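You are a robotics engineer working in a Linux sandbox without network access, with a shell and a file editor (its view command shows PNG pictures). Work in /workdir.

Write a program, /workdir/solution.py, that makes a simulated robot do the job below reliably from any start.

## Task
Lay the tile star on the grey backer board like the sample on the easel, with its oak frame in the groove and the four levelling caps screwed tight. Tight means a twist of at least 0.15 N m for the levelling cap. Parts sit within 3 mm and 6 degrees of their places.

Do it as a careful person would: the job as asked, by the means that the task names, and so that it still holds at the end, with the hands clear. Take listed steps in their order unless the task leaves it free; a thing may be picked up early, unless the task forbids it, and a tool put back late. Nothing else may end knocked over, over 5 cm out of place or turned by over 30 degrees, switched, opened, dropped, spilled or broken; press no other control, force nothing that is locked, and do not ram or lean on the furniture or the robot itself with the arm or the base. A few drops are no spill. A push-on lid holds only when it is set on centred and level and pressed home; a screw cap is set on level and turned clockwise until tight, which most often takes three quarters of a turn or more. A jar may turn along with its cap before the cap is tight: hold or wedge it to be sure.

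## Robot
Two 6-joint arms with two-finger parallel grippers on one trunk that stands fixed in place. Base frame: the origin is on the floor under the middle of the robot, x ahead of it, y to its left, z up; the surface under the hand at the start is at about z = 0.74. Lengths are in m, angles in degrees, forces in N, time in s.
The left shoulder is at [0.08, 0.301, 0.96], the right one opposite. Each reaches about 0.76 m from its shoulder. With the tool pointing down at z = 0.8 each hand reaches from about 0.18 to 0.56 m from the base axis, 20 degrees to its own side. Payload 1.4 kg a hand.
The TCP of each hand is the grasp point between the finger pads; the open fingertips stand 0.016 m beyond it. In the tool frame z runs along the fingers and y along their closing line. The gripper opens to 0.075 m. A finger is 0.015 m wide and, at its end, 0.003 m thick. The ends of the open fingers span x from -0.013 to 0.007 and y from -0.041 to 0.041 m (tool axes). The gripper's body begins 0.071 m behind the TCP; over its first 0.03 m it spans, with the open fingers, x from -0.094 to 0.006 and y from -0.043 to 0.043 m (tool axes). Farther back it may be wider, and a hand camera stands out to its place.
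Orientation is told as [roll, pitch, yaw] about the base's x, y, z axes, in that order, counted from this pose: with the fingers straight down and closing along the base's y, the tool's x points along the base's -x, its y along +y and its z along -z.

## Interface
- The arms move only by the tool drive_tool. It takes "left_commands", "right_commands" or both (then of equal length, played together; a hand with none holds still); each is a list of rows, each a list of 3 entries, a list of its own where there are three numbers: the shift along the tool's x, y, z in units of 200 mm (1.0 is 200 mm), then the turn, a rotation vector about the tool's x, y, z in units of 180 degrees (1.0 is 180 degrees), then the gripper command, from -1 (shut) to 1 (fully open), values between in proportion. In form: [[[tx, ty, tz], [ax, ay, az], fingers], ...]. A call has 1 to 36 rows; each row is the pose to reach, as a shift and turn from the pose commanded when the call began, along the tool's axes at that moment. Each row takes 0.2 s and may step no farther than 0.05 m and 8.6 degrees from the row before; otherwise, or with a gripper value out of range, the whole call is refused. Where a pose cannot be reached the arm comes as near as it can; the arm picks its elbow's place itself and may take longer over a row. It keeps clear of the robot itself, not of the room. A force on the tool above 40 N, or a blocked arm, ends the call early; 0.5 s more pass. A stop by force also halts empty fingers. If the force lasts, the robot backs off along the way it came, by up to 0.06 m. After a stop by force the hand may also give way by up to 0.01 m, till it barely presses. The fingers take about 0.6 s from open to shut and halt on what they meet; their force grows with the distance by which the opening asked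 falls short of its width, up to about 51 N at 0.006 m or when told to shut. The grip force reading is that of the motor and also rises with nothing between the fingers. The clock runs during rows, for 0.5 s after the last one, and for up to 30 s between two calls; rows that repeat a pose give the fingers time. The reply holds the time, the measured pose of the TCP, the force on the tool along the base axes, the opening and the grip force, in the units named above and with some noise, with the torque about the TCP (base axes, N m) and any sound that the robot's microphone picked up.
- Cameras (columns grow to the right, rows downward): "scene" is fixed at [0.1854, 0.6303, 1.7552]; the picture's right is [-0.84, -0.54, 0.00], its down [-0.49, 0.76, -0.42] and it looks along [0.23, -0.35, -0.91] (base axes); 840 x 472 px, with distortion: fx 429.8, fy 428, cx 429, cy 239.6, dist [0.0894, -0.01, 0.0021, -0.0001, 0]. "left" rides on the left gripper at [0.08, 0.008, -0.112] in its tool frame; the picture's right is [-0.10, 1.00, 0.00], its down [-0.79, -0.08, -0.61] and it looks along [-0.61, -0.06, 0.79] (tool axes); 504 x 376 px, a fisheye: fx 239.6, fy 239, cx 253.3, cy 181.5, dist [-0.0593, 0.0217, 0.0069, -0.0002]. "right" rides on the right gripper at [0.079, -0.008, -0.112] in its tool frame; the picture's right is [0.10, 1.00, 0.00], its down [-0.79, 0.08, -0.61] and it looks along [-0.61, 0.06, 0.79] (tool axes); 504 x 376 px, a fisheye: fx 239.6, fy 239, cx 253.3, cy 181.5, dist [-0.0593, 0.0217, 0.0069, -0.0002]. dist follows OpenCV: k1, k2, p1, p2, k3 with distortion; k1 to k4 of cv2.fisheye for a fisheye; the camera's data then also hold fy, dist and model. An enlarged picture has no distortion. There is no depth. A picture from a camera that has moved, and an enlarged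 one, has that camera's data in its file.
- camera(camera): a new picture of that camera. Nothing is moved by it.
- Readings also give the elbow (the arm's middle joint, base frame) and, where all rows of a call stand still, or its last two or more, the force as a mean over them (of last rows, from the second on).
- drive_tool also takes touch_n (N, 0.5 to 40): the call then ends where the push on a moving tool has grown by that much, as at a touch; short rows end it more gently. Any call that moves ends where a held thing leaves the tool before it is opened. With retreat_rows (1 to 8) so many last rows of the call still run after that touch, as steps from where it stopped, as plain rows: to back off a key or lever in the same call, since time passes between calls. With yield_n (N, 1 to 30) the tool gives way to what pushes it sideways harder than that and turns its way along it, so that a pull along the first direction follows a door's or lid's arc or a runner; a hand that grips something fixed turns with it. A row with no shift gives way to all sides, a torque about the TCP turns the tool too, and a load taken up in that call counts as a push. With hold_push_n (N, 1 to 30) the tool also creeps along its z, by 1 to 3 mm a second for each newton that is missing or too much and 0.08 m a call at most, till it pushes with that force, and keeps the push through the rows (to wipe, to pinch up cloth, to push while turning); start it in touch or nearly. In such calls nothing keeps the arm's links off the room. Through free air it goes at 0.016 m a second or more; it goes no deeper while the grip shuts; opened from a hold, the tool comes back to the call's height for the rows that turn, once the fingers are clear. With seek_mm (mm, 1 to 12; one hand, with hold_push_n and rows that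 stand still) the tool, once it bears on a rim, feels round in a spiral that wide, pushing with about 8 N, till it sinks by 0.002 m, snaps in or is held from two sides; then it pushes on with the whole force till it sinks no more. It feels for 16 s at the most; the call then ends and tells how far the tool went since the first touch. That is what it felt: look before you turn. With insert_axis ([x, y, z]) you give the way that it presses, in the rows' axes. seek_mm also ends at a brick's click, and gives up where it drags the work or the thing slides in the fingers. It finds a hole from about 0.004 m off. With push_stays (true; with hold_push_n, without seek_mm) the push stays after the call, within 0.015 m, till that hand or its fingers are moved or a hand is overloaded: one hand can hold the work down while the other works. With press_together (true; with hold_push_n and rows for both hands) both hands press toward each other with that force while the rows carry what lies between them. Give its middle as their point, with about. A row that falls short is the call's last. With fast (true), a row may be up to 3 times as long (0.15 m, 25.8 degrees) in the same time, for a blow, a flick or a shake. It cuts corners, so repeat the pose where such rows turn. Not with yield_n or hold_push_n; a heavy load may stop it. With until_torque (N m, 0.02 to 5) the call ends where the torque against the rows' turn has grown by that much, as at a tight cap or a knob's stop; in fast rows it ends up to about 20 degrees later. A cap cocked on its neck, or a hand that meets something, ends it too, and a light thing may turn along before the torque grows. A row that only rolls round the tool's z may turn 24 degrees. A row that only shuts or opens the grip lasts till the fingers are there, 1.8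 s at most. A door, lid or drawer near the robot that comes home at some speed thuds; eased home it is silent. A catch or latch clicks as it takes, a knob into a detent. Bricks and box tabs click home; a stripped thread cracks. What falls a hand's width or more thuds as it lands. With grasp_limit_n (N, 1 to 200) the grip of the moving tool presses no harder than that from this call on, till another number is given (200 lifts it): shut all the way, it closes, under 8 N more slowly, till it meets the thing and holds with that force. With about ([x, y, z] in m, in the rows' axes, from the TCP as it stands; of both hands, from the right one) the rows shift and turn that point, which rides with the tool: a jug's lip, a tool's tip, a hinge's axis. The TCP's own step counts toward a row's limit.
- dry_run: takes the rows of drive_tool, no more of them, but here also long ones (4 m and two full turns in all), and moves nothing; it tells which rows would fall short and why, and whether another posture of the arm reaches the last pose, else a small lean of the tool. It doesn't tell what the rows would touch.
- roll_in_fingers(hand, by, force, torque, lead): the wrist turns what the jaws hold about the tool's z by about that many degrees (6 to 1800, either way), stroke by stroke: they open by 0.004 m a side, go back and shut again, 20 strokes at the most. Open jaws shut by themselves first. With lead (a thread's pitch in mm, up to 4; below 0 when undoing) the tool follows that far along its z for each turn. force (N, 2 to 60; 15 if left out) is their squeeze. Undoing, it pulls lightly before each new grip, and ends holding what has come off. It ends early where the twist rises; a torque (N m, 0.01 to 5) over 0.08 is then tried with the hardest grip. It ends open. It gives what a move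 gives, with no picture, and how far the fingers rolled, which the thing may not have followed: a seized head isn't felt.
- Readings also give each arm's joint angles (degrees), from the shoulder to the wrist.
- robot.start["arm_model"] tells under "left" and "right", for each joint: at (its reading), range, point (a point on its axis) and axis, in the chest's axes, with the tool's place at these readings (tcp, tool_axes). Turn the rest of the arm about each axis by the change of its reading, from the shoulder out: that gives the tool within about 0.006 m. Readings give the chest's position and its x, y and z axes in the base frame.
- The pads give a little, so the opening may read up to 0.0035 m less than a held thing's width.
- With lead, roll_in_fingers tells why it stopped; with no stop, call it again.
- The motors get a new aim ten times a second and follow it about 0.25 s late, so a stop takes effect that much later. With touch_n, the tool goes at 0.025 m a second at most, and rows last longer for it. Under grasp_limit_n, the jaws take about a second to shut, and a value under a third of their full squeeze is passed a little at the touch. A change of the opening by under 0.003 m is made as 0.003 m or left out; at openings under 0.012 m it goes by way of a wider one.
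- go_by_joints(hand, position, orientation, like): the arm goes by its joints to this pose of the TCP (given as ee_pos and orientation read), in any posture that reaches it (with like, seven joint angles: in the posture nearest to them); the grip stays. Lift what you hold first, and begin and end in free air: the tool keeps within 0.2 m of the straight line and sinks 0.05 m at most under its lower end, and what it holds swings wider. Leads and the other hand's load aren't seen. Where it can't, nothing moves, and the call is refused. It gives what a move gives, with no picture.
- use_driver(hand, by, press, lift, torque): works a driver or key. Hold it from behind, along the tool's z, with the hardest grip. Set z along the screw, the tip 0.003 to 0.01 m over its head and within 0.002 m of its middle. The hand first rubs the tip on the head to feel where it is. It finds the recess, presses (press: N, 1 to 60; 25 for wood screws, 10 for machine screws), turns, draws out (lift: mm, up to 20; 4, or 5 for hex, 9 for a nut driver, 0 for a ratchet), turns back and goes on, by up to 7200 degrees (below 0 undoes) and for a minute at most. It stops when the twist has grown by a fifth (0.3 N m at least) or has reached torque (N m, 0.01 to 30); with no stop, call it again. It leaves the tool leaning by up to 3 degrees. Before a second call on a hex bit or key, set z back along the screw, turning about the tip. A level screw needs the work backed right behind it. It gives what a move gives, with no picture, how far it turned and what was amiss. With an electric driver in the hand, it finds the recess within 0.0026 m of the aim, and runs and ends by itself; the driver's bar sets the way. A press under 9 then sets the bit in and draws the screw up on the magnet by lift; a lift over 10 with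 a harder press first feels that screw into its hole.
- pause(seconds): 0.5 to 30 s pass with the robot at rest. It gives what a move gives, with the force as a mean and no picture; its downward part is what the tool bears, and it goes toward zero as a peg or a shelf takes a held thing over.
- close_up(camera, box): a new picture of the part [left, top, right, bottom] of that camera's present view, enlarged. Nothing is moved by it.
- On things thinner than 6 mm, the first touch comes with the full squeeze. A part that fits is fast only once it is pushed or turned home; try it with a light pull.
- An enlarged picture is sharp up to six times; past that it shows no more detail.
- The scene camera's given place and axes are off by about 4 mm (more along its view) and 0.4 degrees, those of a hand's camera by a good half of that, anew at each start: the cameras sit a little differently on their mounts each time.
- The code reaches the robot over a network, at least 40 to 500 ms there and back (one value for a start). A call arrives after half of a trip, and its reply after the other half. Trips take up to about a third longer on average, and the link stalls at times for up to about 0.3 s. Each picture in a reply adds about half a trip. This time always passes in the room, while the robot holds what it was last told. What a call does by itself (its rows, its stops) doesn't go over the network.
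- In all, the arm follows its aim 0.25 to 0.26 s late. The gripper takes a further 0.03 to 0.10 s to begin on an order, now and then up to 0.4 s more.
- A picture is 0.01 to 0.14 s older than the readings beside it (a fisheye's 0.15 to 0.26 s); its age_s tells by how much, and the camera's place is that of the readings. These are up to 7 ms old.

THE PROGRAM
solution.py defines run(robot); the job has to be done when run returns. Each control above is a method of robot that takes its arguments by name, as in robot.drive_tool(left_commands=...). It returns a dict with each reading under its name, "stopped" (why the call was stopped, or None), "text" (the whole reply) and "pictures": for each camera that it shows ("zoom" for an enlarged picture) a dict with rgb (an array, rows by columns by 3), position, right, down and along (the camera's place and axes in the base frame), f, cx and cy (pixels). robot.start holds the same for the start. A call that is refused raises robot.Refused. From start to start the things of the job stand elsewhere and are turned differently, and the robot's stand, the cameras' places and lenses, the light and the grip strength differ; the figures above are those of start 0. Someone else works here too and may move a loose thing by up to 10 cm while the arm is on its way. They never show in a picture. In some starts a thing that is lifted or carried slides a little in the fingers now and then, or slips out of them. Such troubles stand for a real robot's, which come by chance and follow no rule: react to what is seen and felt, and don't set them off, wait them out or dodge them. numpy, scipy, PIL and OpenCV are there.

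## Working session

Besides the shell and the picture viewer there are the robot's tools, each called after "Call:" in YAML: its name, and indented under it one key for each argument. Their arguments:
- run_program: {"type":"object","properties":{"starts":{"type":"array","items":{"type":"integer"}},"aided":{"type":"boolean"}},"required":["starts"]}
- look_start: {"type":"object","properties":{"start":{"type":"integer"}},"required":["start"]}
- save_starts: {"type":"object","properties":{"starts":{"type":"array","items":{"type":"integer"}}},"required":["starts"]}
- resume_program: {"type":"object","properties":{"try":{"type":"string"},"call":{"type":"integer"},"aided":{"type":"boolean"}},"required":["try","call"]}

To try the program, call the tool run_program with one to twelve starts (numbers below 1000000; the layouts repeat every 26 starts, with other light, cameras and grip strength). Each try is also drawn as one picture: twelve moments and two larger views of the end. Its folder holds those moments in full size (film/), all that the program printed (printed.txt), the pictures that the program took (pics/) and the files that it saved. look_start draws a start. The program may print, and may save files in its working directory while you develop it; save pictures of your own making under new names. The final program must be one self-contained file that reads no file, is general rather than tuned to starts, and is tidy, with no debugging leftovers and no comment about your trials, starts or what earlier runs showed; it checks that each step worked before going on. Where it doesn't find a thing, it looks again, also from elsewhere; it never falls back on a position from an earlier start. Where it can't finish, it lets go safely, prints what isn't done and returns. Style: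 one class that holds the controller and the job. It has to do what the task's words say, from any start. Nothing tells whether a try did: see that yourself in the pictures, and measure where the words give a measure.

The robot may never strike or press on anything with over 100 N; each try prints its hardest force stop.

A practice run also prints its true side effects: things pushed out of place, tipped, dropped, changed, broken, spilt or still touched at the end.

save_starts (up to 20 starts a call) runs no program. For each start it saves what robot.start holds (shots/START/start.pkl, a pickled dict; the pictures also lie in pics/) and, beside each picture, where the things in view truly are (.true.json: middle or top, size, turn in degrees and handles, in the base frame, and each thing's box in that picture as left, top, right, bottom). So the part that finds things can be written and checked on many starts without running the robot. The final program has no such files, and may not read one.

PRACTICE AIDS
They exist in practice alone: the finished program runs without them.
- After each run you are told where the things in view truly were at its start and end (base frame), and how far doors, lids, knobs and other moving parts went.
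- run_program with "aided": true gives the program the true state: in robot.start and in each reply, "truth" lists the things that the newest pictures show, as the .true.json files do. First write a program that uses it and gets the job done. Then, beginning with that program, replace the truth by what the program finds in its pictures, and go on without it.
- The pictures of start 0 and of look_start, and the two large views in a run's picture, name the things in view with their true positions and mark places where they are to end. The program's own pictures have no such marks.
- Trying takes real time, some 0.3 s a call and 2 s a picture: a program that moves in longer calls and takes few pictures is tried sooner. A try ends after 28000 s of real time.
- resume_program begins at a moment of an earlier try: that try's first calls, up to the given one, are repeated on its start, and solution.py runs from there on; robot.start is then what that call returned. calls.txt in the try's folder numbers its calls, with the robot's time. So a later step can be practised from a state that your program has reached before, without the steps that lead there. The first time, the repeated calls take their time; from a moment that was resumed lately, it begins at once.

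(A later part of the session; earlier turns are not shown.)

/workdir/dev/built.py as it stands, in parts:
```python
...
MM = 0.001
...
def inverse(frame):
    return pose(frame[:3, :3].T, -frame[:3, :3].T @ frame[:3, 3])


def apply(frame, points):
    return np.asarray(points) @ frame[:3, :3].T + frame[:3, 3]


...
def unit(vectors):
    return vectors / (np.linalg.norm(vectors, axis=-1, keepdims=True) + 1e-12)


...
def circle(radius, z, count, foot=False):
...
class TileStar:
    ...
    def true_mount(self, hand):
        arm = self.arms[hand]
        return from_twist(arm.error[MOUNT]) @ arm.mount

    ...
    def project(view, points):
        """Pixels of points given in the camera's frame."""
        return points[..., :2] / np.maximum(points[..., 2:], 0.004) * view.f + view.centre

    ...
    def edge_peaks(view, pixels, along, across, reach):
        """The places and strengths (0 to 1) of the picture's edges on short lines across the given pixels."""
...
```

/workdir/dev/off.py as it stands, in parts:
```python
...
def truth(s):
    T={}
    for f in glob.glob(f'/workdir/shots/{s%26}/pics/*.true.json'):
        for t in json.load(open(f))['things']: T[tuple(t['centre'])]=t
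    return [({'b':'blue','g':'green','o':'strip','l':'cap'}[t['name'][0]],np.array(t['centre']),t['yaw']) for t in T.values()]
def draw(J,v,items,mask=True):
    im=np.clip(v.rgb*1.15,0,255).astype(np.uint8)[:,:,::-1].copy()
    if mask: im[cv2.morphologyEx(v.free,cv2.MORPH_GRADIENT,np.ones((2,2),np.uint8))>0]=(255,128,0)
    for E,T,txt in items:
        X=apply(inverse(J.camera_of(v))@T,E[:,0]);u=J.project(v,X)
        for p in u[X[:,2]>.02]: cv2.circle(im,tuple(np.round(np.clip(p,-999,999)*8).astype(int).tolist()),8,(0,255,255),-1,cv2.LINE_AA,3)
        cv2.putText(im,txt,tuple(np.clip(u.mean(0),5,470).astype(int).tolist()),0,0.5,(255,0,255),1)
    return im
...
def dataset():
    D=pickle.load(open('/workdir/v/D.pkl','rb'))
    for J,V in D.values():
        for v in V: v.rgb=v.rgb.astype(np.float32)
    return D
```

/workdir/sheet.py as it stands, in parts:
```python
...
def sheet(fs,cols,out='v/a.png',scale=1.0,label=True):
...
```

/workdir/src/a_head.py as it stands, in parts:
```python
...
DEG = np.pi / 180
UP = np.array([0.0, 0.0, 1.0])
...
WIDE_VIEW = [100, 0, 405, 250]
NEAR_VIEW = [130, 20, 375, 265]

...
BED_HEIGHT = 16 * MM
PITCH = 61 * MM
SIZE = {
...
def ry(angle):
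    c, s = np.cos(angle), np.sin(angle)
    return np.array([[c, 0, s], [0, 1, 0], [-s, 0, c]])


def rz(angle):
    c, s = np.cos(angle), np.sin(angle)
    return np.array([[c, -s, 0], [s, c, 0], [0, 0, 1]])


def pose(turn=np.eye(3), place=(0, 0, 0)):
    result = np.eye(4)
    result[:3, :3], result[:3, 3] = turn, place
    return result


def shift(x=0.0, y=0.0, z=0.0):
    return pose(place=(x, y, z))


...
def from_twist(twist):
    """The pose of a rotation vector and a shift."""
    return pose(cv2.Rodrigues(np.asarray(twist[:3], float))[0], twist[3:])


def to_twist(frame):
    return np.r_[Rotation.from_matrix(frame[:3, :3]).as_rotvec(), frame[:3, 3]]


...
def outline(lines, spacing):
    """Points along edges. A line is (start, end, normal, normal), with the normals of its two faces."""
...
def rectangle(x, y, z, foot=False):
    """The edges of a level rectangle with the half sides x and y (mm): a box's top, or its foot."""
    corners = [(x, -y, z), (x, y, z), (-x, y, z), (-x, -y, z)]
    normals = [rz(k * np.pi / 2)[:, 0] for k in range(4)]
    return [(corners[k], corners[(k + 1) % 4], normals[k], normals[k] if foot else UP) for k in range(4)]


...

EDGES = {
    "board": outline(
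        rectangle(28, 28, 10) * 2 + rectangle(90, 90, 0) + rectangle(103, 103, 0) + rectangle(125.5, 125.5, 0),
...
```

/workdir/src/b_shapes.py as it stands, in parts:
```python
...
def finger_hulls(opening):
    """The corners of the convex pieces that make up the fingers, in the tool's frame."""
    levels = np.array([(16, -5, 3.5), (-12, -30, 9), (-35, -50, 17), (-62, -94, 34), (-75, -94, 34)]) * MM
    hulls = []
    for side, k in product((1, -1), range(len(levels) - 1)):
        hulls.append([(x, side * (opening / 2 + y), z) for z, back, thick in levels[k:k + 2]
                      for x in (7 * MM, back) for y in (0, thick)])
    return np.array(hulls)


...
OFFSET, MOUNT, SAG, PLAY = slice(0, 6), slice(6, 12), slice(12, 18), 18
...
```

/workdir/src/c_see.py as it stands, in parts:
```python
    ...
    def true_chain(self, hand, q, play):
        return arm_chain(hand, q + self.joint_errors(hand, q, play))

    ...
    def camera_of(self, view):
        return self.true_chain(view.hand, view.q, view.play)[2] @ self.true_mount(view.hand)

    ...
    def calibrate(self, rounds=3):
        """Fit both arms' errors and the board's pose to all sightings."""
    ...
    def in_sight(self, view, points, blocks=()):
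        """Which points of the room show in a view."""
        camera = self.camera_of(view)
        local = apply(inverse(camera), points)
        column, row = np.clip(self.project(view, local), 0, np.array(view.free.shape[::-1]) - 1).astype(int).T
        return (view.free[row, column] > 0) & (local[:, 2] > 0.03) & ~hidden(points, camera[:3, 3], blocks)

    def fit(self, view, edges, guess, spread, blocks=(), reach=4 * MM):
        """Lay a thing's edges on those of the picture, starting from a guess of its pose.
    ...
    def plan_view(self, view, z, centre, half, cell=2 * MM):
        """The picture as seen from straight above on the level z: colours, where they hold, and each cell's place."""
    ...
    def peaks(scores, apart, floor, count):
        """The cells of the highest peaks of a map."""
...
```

View /workdir/v/a.png

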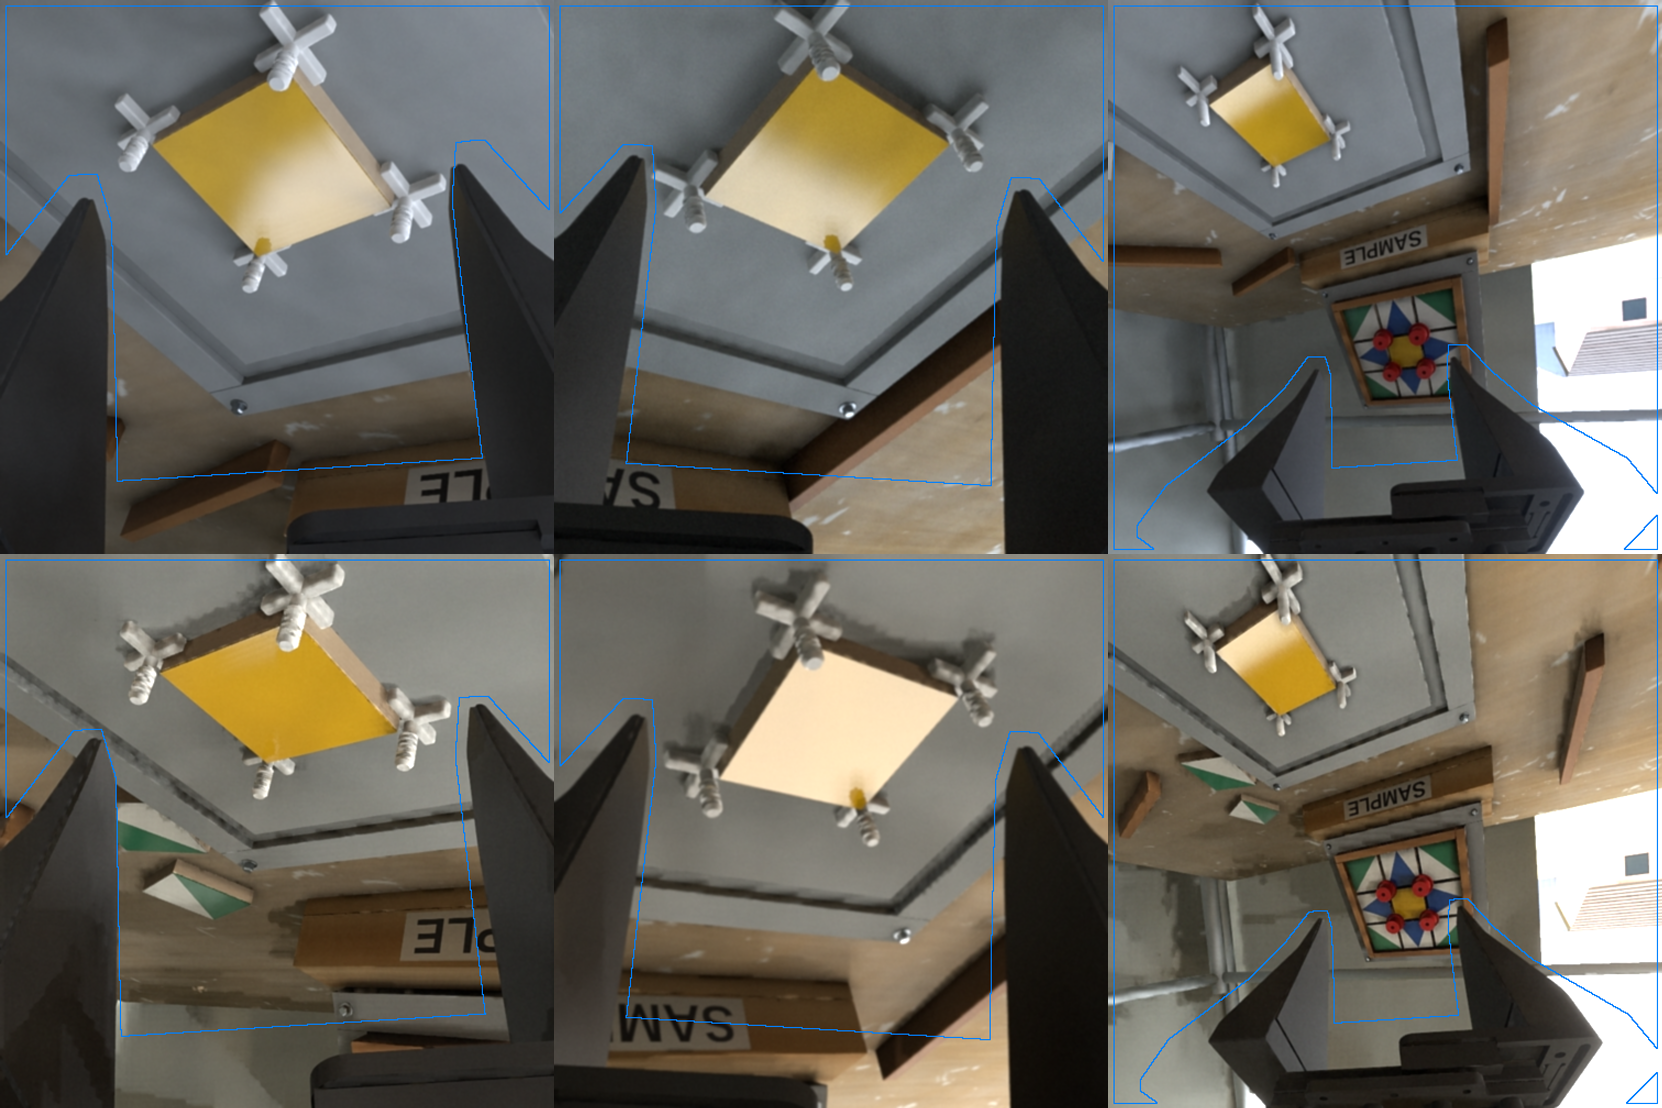

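```bash
cd /workdir && cat > t6.py <<'E'
from dev.off import *
from scipy.optimize import least_squares
D=dataset()
W=[(J,v) for J,V in D.values() for v in V if v.tag=='finger']
def lines(P):
    zt,t0,t1,t2,xc,xs,xe=P;w=37.5;L=[]
    for s in(1,-1):
        pts=[(7,s*(w+t2),-20),(7,s*(w+t1),-2),(7,s*(w+t0),zt),(7,s*w,zt),(xc,s*w,zt),(xs,s*w,0),(xe,s*w,-16)]
        L+=[(a,b) for a,b in zip(pts,pts[1:])]
    return np.array(L,float)*MM
N=[8,8,2,4,8,8]*2
def samples(P):
    L=lines(P);return np.array([a+(b-a)*t for (a,b),n in zip(L,N) for t in (np.arange(n)+.5)/n]),np.array([unit(b-a) for (a,b),n in zip(L,N) for t in range(n)])
P=np.array([15,2.0,6,10,-5,-19,-33.]);S=np.zeros((len(W),3))
def px(k,X,S):
    J,v=W[k];return J.project(v,apply(inverse(J.true_mount(v.hand)),X+S[k]*MM))
for reach in (16,10,6,4,3):
    M=[]
    X,T=samples(P)
    for k,(J,v) in enumerate(W):
        u=px(k,X,S);al=unit(px(k,X+T*MM,S)-u);ac=al[:,::-1]*[1,-1]
        o,st=J.edge_peaks(v,u,al,ac,reach);j=(st**4*np.exp(-.5*(o/reach)**2)).argmax(1);r=np.arange(len(j))
        M.append((ac,(ac*u).sum(1)+o[r,j],st[r,j]*((u>5)&(u<498)).all(1)))
    def res(x):
        X=samples(x[:7])[0];S=x[7:].reshape(-1,3)
        return np.r_[np.concatenate([w*((px(k,X,S)*ac).sum(1)-c) for k,(ac,c,w) in enumerate(M)]),x[7:]*0.3,(x[:7]-P)*.1]
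    r=least_squares(res,np.r_[P,S.ravel()],loss='soft_l1');P=r.x[:7];S=r.x[7:].reshape(-1,3)
    print(P.round(2),np.median(np.abs(r.fun)))
print(S.round(1).T,S.mean(0),S.std(0))
R=r.fun[:len(W)*len(X)].reshape(len(W),-1);print(np.median(R,0).round(1))
ims=[]
for k in (2,3,4,5,10,11):
    J,v=W[k];im=cv2.resize(np.clip(v.rgb*1.6,0,255).astype(np.uint8)[:,:,::-1],None,fx=3,fy=3,interpolation=cv2.INTER_CUBIC)
    u=px(k,samples(P)[0],S)*3+1
    for p in u: cv2.circle(im,tuple(p.round().astype(int).tolist()),2,(0,255,255),-1)
    for j in(16,54):
        c=u[j].astype(int);x0=max(c[0]-150,0);ims.append(im[c[1]-40:c[1]+400,x0:x0+300])
sheet(ims,6)
E
OMP_NUM_THREADS=1 python3 t6.py
```

```text
[ 13.22   2.87   5.51   9.13  -4.14 -15.82 -25.53] 0.2353804175769462
[ 14.43   2.87   5.7    9.48  -4.01 -16.8  -26.89] 0.18581065618615708
[ 15.13   2.88   5.82   9.73  -4.02 -17.33 -27.3 ] 0.2018212264525318
[ 15.41   2.88   5.86   9.86  -4.06 -17.56 -27.48] 0.20598238691491663
[ 15.51   2.88   5.89   9.82  -4.07 -17.63 -27.53] 0.20366993254823426
[[-1.4 -0.5 -1.3 -0.6 -2.  -1.  -1.4 -0.8 -0.5 -0.1 -1.1 -0.8 -0.4 -0.9 -0.5 -0.9]
 [ 0.6  0.9  0.   0.6 -0.1  1.1 -0.5  0.4 -0.3  1.2  0.3  0.6 -0.1 -0.2  0.4  0.8]
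 [-2.3 -3.1  0.6 -1.5 -2.1 -2.3 -0.5 -1.  -0.5 -1.1 -0.8 -2.4 -1.4 -2.4 -2.7 -1.7]] [-0.8868  0.3648 -1.5868] [0.4554 0.4908 0.9438]
[ 0.   0.   0.5 -0.1 -0.9 -0.6 -0.2  0.1  0.3  0.2  0.1  0.1 -0.  -0.1 -0.  -0.2  0.6 -1.  -0.   0.   0.1 -0.1 -0.1 -0.  -0.1  0.   0.   0.1  0.2  0.  -0.1 -0.1 -0.2  0.  -0.1 -0.1 -0.1  0.   0.
 -1.1 -0.8  0.3  0.7  0.5  0.2 -0.2 -0.3 -0.3 -0.2 -0.1 -0.   0.   0.1  0.2 -0.6  0.9 -0.1 -0.1 -0.1 -0.   0.   0.  -0.  -0.  -0.1 -0.2 -0.2 -0.1  0.1  0.   0.1  0.1  0.1  0.1  0.1  0.1]
```

View /workdir/v/a.png

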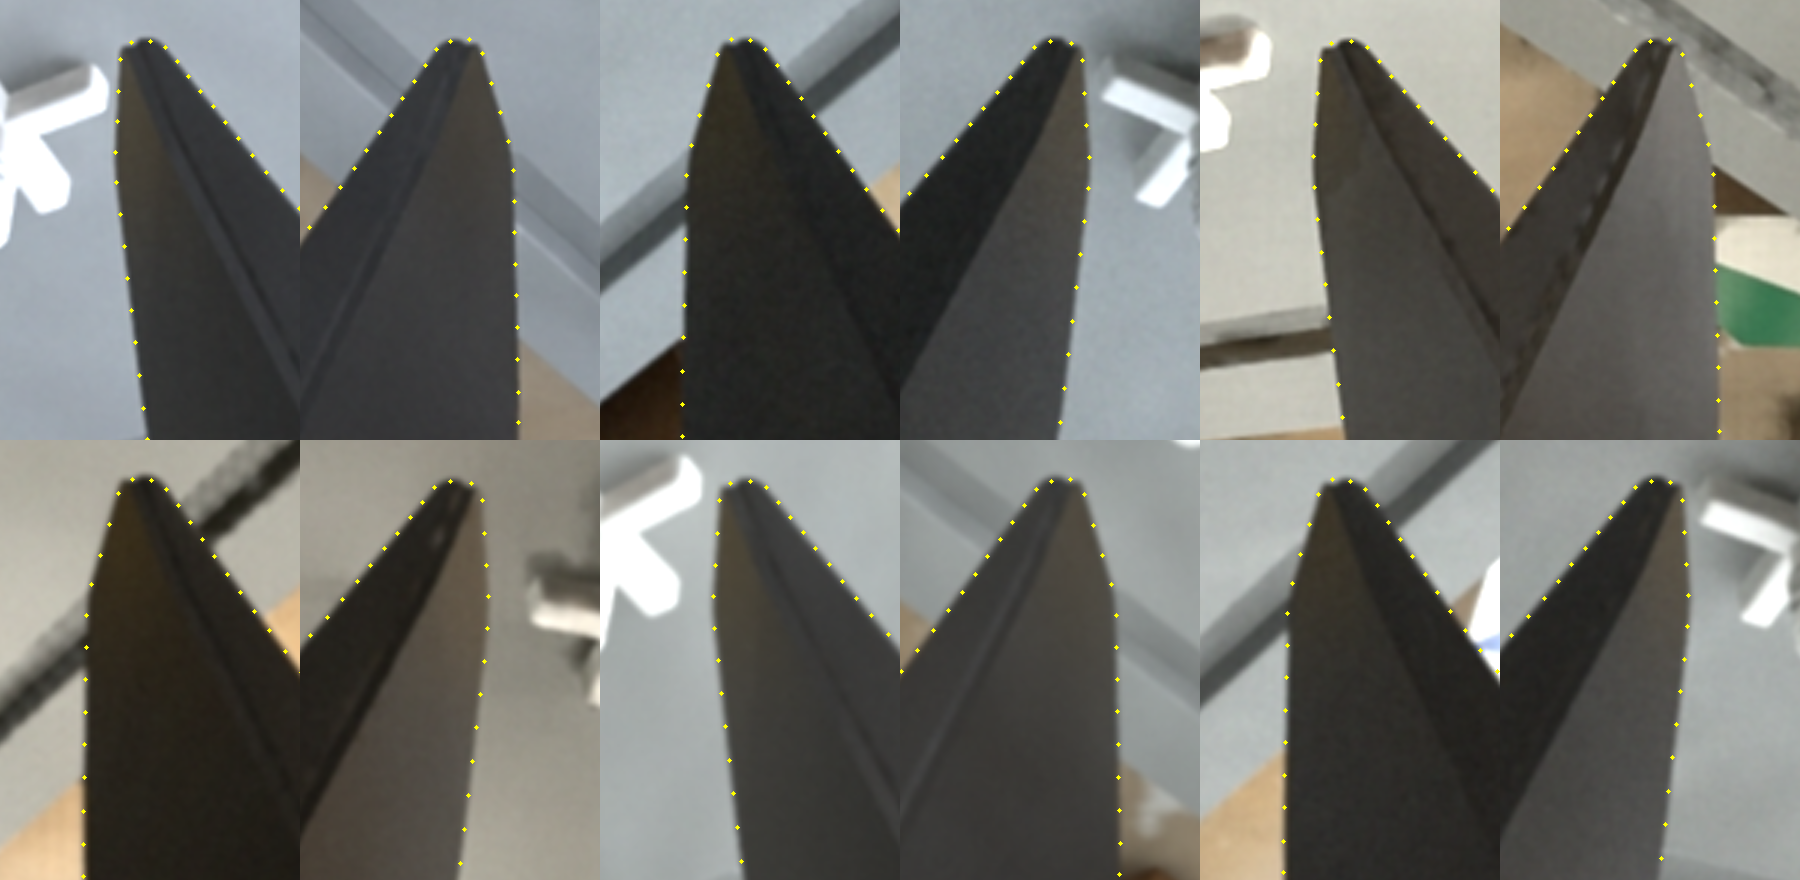

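```bash
cd /workdir && python3 - <<'E'
s=open('/workdir/src/a_head.py').read()
s=s.replace('''EDGES = {
''','''def fingertip_lines():
    """The outlines of the open fingertips as the hand's camera sees them."""
    corners = np.array([(6.1, 47.3, -20), (6.1, 43.4, -2), (6.1, 40.4, 15.5), (6.1, 37.5, 15.5), (-5, 37.5, 15.5),
                        (-18.5, 37.5, 0), (-28.4, 37.5, -16)])
    return [(start * [1, side, 1], end * [1, side, 1], -UP, -UP)
            for side in (1, -1) for start, end in zip(corners, corners[1:])]


def sample_lines():
    """The edges of the finished star."""
    lines = rectangle(125.5, 125.5, 0) + rectangle(102.5, 102.5, 19) + rectangle(90.5, 90.5, 19)
    pattern = [((38, 25.5, 10), (89, 0, 10)), ((38, -25.5, 10), (89, 0, 10)), ((33, 89, 10), (89, 33, 10))]
    return lines + [(rz(k * np.pi / 2) @ start, rz(k * np.pi / 2) @ end, UP, UP)
                    for k in range(4) for start, end in pattern] * 2


EDGES = {
    "fingers": outline(fingertip_lines(), 2 * MM),
    "sample": outline(sample_lines(), 12 * MM),
''')
s=s.replace("NEAR_VIEW =","FINGER_VIEW = [170, 100, 336, 266]\nNEAR_VIEW =")
open('/workdir/src/a_head.py','w').write(s)
s=open('/workdir/src/b_shapes.py').read()
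s=s.replace("levels = np.array([(16, -5, 3.5), (-12, -30, 9), (-35, -50, 17), (-62, -94, 34), (-75, -94, 34)]) * MM","levels = np.array([(16, -5, 3), (0, -19, 5.7), (-20, -33, 10), (-40, -58, 18), (-62, -94, 28), (-75, -94, 28)]) * MM")
s=s.replace("for x in (7 * MM, back)","for x in (6.5 * MM, back)")
open('/workdir/src/b_shapes.py','w').write(s)
E
cat >> src/c_see.py <<'E'

    def fit_fingers(self, view):
        """Pin the camera's place on its mount by the fingertips in its picture."""
        arm = self.arms[view.hand]
        view.free[:] = 1
        view.free = cv2.erode(view.free, np.ones((11, 11), np.uint8), borderValue=0)
        tool = self.true_chain(view.hand, view.q, view.play)[2]
        fits = [self.fit(view, EDGES["fingers"], tool @ shift(x), [0.05 * DEG] * 3 + [3 * MM] * 3, reach=2.5 * MM)
                for x in (0, -2 * MM, 2 * MM)]
        found = max(fits, key=lambda fit: fit.score)
        if found.score > 0.7:
            arm.error[MOUNT] = to_twist(inverse(found.pose) @ tool @ from_twist(arm.error[MOUNT]))
            arm.usual[MOUNT][3:], arm.spread[MOUNT][3:] = arm.error[MOUNT][3:], 0.3 * MM
            self.calibrate()
        return found.score > 0.7

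    @staticmethod
    def redness(rgb):
        red, green, blue = np.moveaxis(rgb, -1, 0)
        return (red - 2 * green + blue) / (red + green + blue + 30)

    def spot_easel(self, view):
        """Seek the sample by its cluster of red caps, and fit it. Gives the best fit."""
        middle = self.table + SAMPLE_HEIGHT
        plan = self.plan_view(view, middle + 0.03 * np.cos(SAMPLE_TILT), self.board[:2, 3] + [0.3, 0], 0.4, 4 * MM)
        red = cv2.GaussianBlur(((self.redness(plan.rgb) > 0.25) & plan.valid).astype(np.float32), (0, 0), 12)
        fits = [SimpleNamespace(score=0.0)]
        for cell, yaw, turn in product(self.peaks(red, 15, 0.02, 2), (-20 * DEG, 0, 20 * DEG), (-0.02, 0, 0.02)):
            guess = pose(rz(yaw) @ ry(-SAMPLE_TILT), plan.places[cell]) @ shift(0, turn, -0.03)
            for reach in (25 * MM, 8 * MM):
                found = self.fit(view, EDGES["sample"], guess, [0.15, 0.1, 0.15, 0.03, 0.03, 0.03], reach=reach)
                guess = found.pose
            fits.append(found)
        return max(fits, key=lambda found: found.score)
E
sed -i 's/^PITCH = 61 \* MM/PITCH = 61 * MM\nSAMPLE_HEIGHT = 0.14\nSAMPLE_TILT = 57 * DEG/' src/a_head.py
cat > t7.py <<'E'
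from dev.off import *
D=dataset();ims=[]
for s,(J,V) in D.items():
    m0=np.mean([x.miss for x in J.sightings])
    ok=[J.fit_fingers(v) for v in V if v.tag=='finger']
    o=[]
    for v in V:
        if v.tag=='easel':
            f=J.spot_easel(v);R=f.pose[:3,:3];yaw=np.arctan2(-R[1,2],-R[0,2])
            o.append(f'{f.score:.2f} {((f.pose[:3,3]-J.board[:3,3])/MM).round(0)} yaw {yaw/DEG:.1f} tilt {np.arccos(R[2,2])/DEG:.1f}')
            if v.hand=='left':ims.append(draw(J,v,[(EDGES['sample'],f.pose,'')]))
    print(s,ok,round(m0,2),round(np.mean([x.miss for x in J.sightings]),2),o)
sheet(ims,4,scale=0.9)
E
OMP_NUM_THREADS=1 python3 t7.py
```

```text
7 [np.True_, np.True_] 0.66 0.73 ['0.54 [ 596. -117.  141.] yaw 1.6 tilt 59.8', '0.50 [593. 128. 142.] yaw -0.7 tilt 59.9']
9 [np.True_, np.True_] 0.91 0.93 ['0.49 [ 677. -131.  136.] yaw 26.7 tilt 74.6', '0.48 [640.  48. 140.] yaw -6.2 tilt 65.9']
11 [np.True_, np.True_] 0.71 0.77 ['0.56 [ 658. -151.  133.] yaw -2.9 tilt 64.1', '0.48 [614.  39. 138.] yaw 5.7 tilt 62.1']
12 [np.True_, np.True_] 0.64 0.66 ['0.51 [ 702. -131.  135.] yaw 20.4 tilt 73.5', '0.50 [627.  47. 134.] yaw -13.8 tilt 65.4']
16 [np.True_, np.True_] 0.89 0.93 ['0.55 [630. -75. 138.] yaw 33.2 tilt 63.0', '0.56 [718.  50. 127.] yaw 1.4 tilt 70.4']
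18 [np.True_, np.True_] 0.76 0.83 ['0.45 [ 600. -105.  140.] yaw 2.7 tilt 60.1', '0.47 [616.  55. 146.] yaw 4.0 tilt 62.2']
20 [np.True_, np.True_] 0.71 0.75 ['0.49 [ 595. -130.  140.] yaw 0.2 tilt 59.3', '0.47 [617.  41. 143.] yaw 3.9 tilt 62.0']
23 [np.True_, np.True_] 0.74 0.81 ['0.53 [ 602. -111.  138.] yaw 1.4 tilt 59.8', '0.53 [652.  56. 136.] yaw -13.9 tilt 69.0']
```

View /workdir/v/a.png

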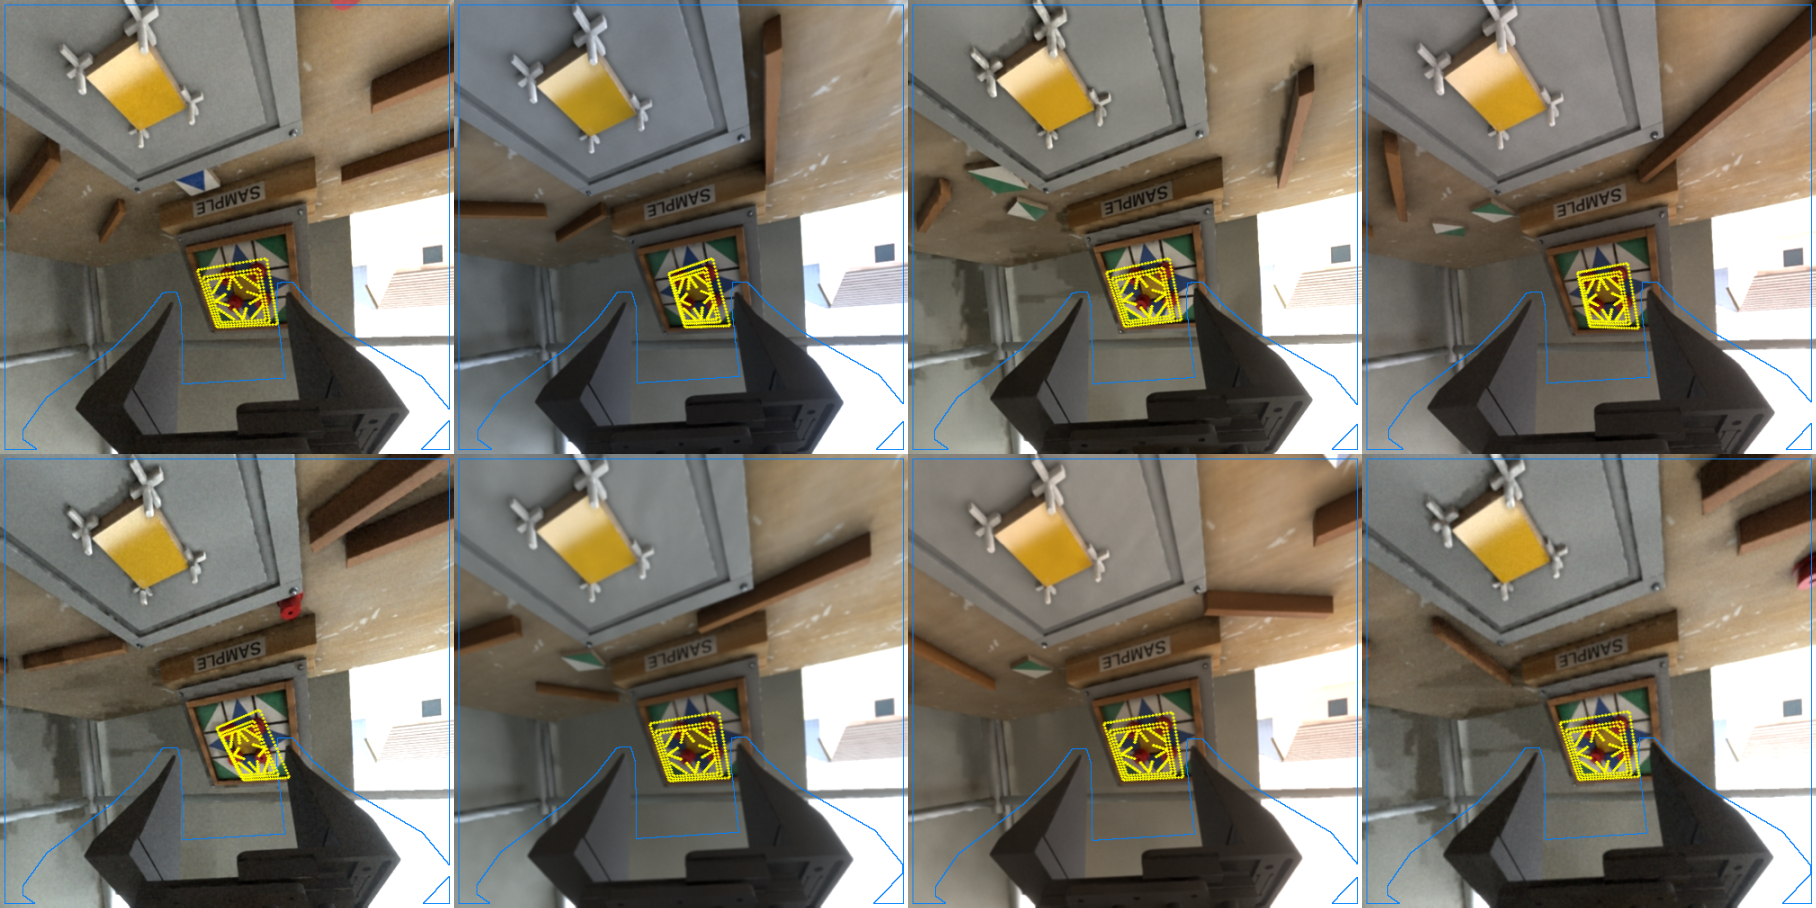

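```bash
cd /workdir && python3 - <<'E'
s=open('/workdir/src/c_see.py').read()
i=s.index("    def spot_easel")
s=s[:i]+'''    def spot_easel(self, view):
        """Seek the sample behind the board, by its cluster of red caps. Gives the best fit."""
        camera = self.camera_of(view)
        red = cv2.GaussianBlur(((self.redness(view.rgb) > 0.22) & (view.free > 0)).astype(np.float32), (0, 0), 20)
        fits = [SimpleNamespace(score=0.0)]
        for (row, column), behind in product(self.peaks(red, 30, 0.02, 3), np.arange(0.24, 0.42, 0.03)):
            ray = camera[:3, :3] @ np.r_[([column, row] - view.centre) / view.f, 1]
            caps = camera[:3, 3] + ray * (self.board[0, 3] + behind - camera[0, 3]) / max(ray[0], 0.1)
            if abs(caps[2] - self.table - SAMPLE_HEIGHT) > 0.06:
                continue
            for yaw in (-10 * DEG, 0, 10 * DEG):
                guess = pose(rz(yaw) @ ry(-SAMPLE_TILT), caps) @ shift(z=-0.025)
                for reach in (15 * MM, 6 * MM):
                    found = self.fit(view, EDGES["sample"], guess, [0.1, 0.05, 0.1, 0.02, 0.02, 0.02], reach=reach)
                    guess = found.pose
                fits.append(found)
        return max(fits, key=lambda found: found.score)
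'''
open('/workdir/src/c_see.py','w').write(s)
E
OMP_NUM_THREADS=1 python3 t7.py
```

```text
7 [np.True_, np.True_] 0.66 0.73 ['0.89 [283.   6. 141.] yaw 1.0 tilt 59.6', '0.86 [282.  -0. 142.] yaw -0.5 tilt 59.5']
9 [np.True_, np.True_] 0.91 0.93 ['0.88 [283.  -1. 141.] yaw -0.2 tilt 59.6', '0.91 [282.  -5. 142.] yaw -1.3 tilt 59.3']
11 [np.True_, np.True_] 0.71 0.77 ['0.91 [283.   3. 142.] yaw 0.4 tilt 59.5', '0.86 [283.  -4. 141.] yaw -1.1 tilt 59.5']
12 [np.True_, np.True_] 0.64 0.66 ['0.89 [283.   1. 143.] yaw 0.2 tilt 59.7', '0.93 [282.  -4. 139.] yaw -0.7 tilt 59.2']
16 [np.True_, np.True_] 0.89 0.93 ['0.91 [282.   9. 140.] yaw 1.4 tilt 59.2', '0.92 [281.  -2. 141.] yaw -0.1 tilt 59.4']
18 [np.True_, np.True_] 0.76 0.83 ['0.80 [283.  12. 141.] yaw 2.6 tilt 59.7', '0.87 [282.   6. 145.] yaw 0.9 tilt 59.7']
20 [np.True_, np.True_] 0.71 0.75 ['0.86 [283.  -1. 141.] yaw -0.1 tilt 59.4', '0.90 [282.  -4. 143.] yaw -1.2 tilt 59.5']
23 [np.True_, np.True_] 0.74 0.81 ['0.84 [282.   9. 141.] yaw 1.7 tilt 59.2', '0.92 [282.  -1. 141.] yaw -0.1 tilt 59.5']
```

```bash
cd /workdir && sed -i 's/^SAMPLE_HEIGHT = 0.14/SAMPLE_HEIGHT = 0.157/; s/^SAMPLE_TILT = 57/SAMPLE_TILT = 60/' src/a_head.py
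cat > t8.py <<'E'
from dev.off import *
from dev.plot import plot
D=dataset()
for s,(J,V) in D.items():
    for v in V:
        if v.tag=='finger': J.fit_fingers(v)
    for v in V: v.rgb=v.rgb.astype(np.float16)
pickle.dump(D,open('v/D.pkl','wb'));D=dataset()
S={k:[] for k in('table','strip','cap','tile')}
for s,(J,V) in D.items():
    for v in V:
        if v.tag!='survey': continue
        def col(X):
            ok=J.in_sight(v,X);u=J.project(v,apply(inverse(J.camera_of(v)),X))[ok].round().astype(int);return v.rgb[u[:,1],u[:,0]]
        rng=np.random.default_rng(0);T=truth(s)
        X=np.c_[rng.uniform(.3,.75,1500),rng.uniform(-.55,.55,1500),np.full(1500,.74)]
        far=np.all([np.linalg.norm(X[:,:2]-c[:2],axis=1)>(0.05 if k!='strip' else .11) for k,c,y in T],0)&(np.abs(X[:,1]-J.board[1,3])>.16)
        t=col(X[far]);ref=np.median(t,0);S['table'].append(np.c_[t,np.tile(ref,(len(t),1))])
        for k,c,y in T:
            F=pose(rz(y*DEG),c)
            if k=='strip': t=col(apply(F,np.c_[rng.uniform(-.08,.08,60),np.zeros(60),rng.uniform(-.008,.012,60)]))
            elif k=='cap': t=col(apply(F,rng.uniform(-.008,.008,(60,3))))
            else: continue
            S[k].append(np.c_[t,np.tile(ref,(len(t),1))])
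ims=[]
for rel in(0,1):
  for ax in (0,1):
    im=np.full((450,450,3),255,np.uint8)
    for k,c in(('table',(0,160,0)),('strip',(255,0,0)),('cap',(0,0,255))):
        A=np.concatenate(S[k]);A=A[np.random.permutation(len(A))[:5000]];l=np.log(A[:,:3]+4)-rel*np.log(A[:,3:]+4)
        x=l[:,0]-l[:,1];y=(l[:,1]-l[:,2]) if ax==0 else (l[:,1]-(1-rel)*4.6)/2
        for a,b in zip(x,y): cv2.circle(im,(int(100+a*200),int(250-b*200)),1,c,-1)
    for g in np.arange(-.4,1.8,.2): cv2.line(im,(int(100+g*200),0),(int(100+g*200),450),(200,200,200) if abs(g)>.01 else (0,0,0));cv2.line(im,(0,int(250-g*200)),(450,int(250-g*200)),(200,200,200) if abs(g)>.01 else (0,0,0))
    ims.append(im)
J,V=D[12]
for v in [v for v in V if v.tag=='survey'][1:7:5]:
    p=J.plan_view(v,J.table,J.board[:2,3]+[.18,0],.225,MM);im=(np.clip(p.rgb*1.3,0,255)*p.valid[...,None]).astype(np.uint8)[:,:,::-1].copy()
    for g in range(25,450,50): cv2.line(im,(g,0),(g,450),(0,255,255));cv2.line(im,(0,g),(450,g),(0,255,255))
    ims.append(im)
J,V=D[18]
for v in [v for v in V if v.tag=='survey'][2:4]: ims.append(draw(J,v,[])[:450,27:477])
sheet(ims,4)
E
OMP_NUM_THREADS=1 python3 t8.py
```

```text
(no output)
```

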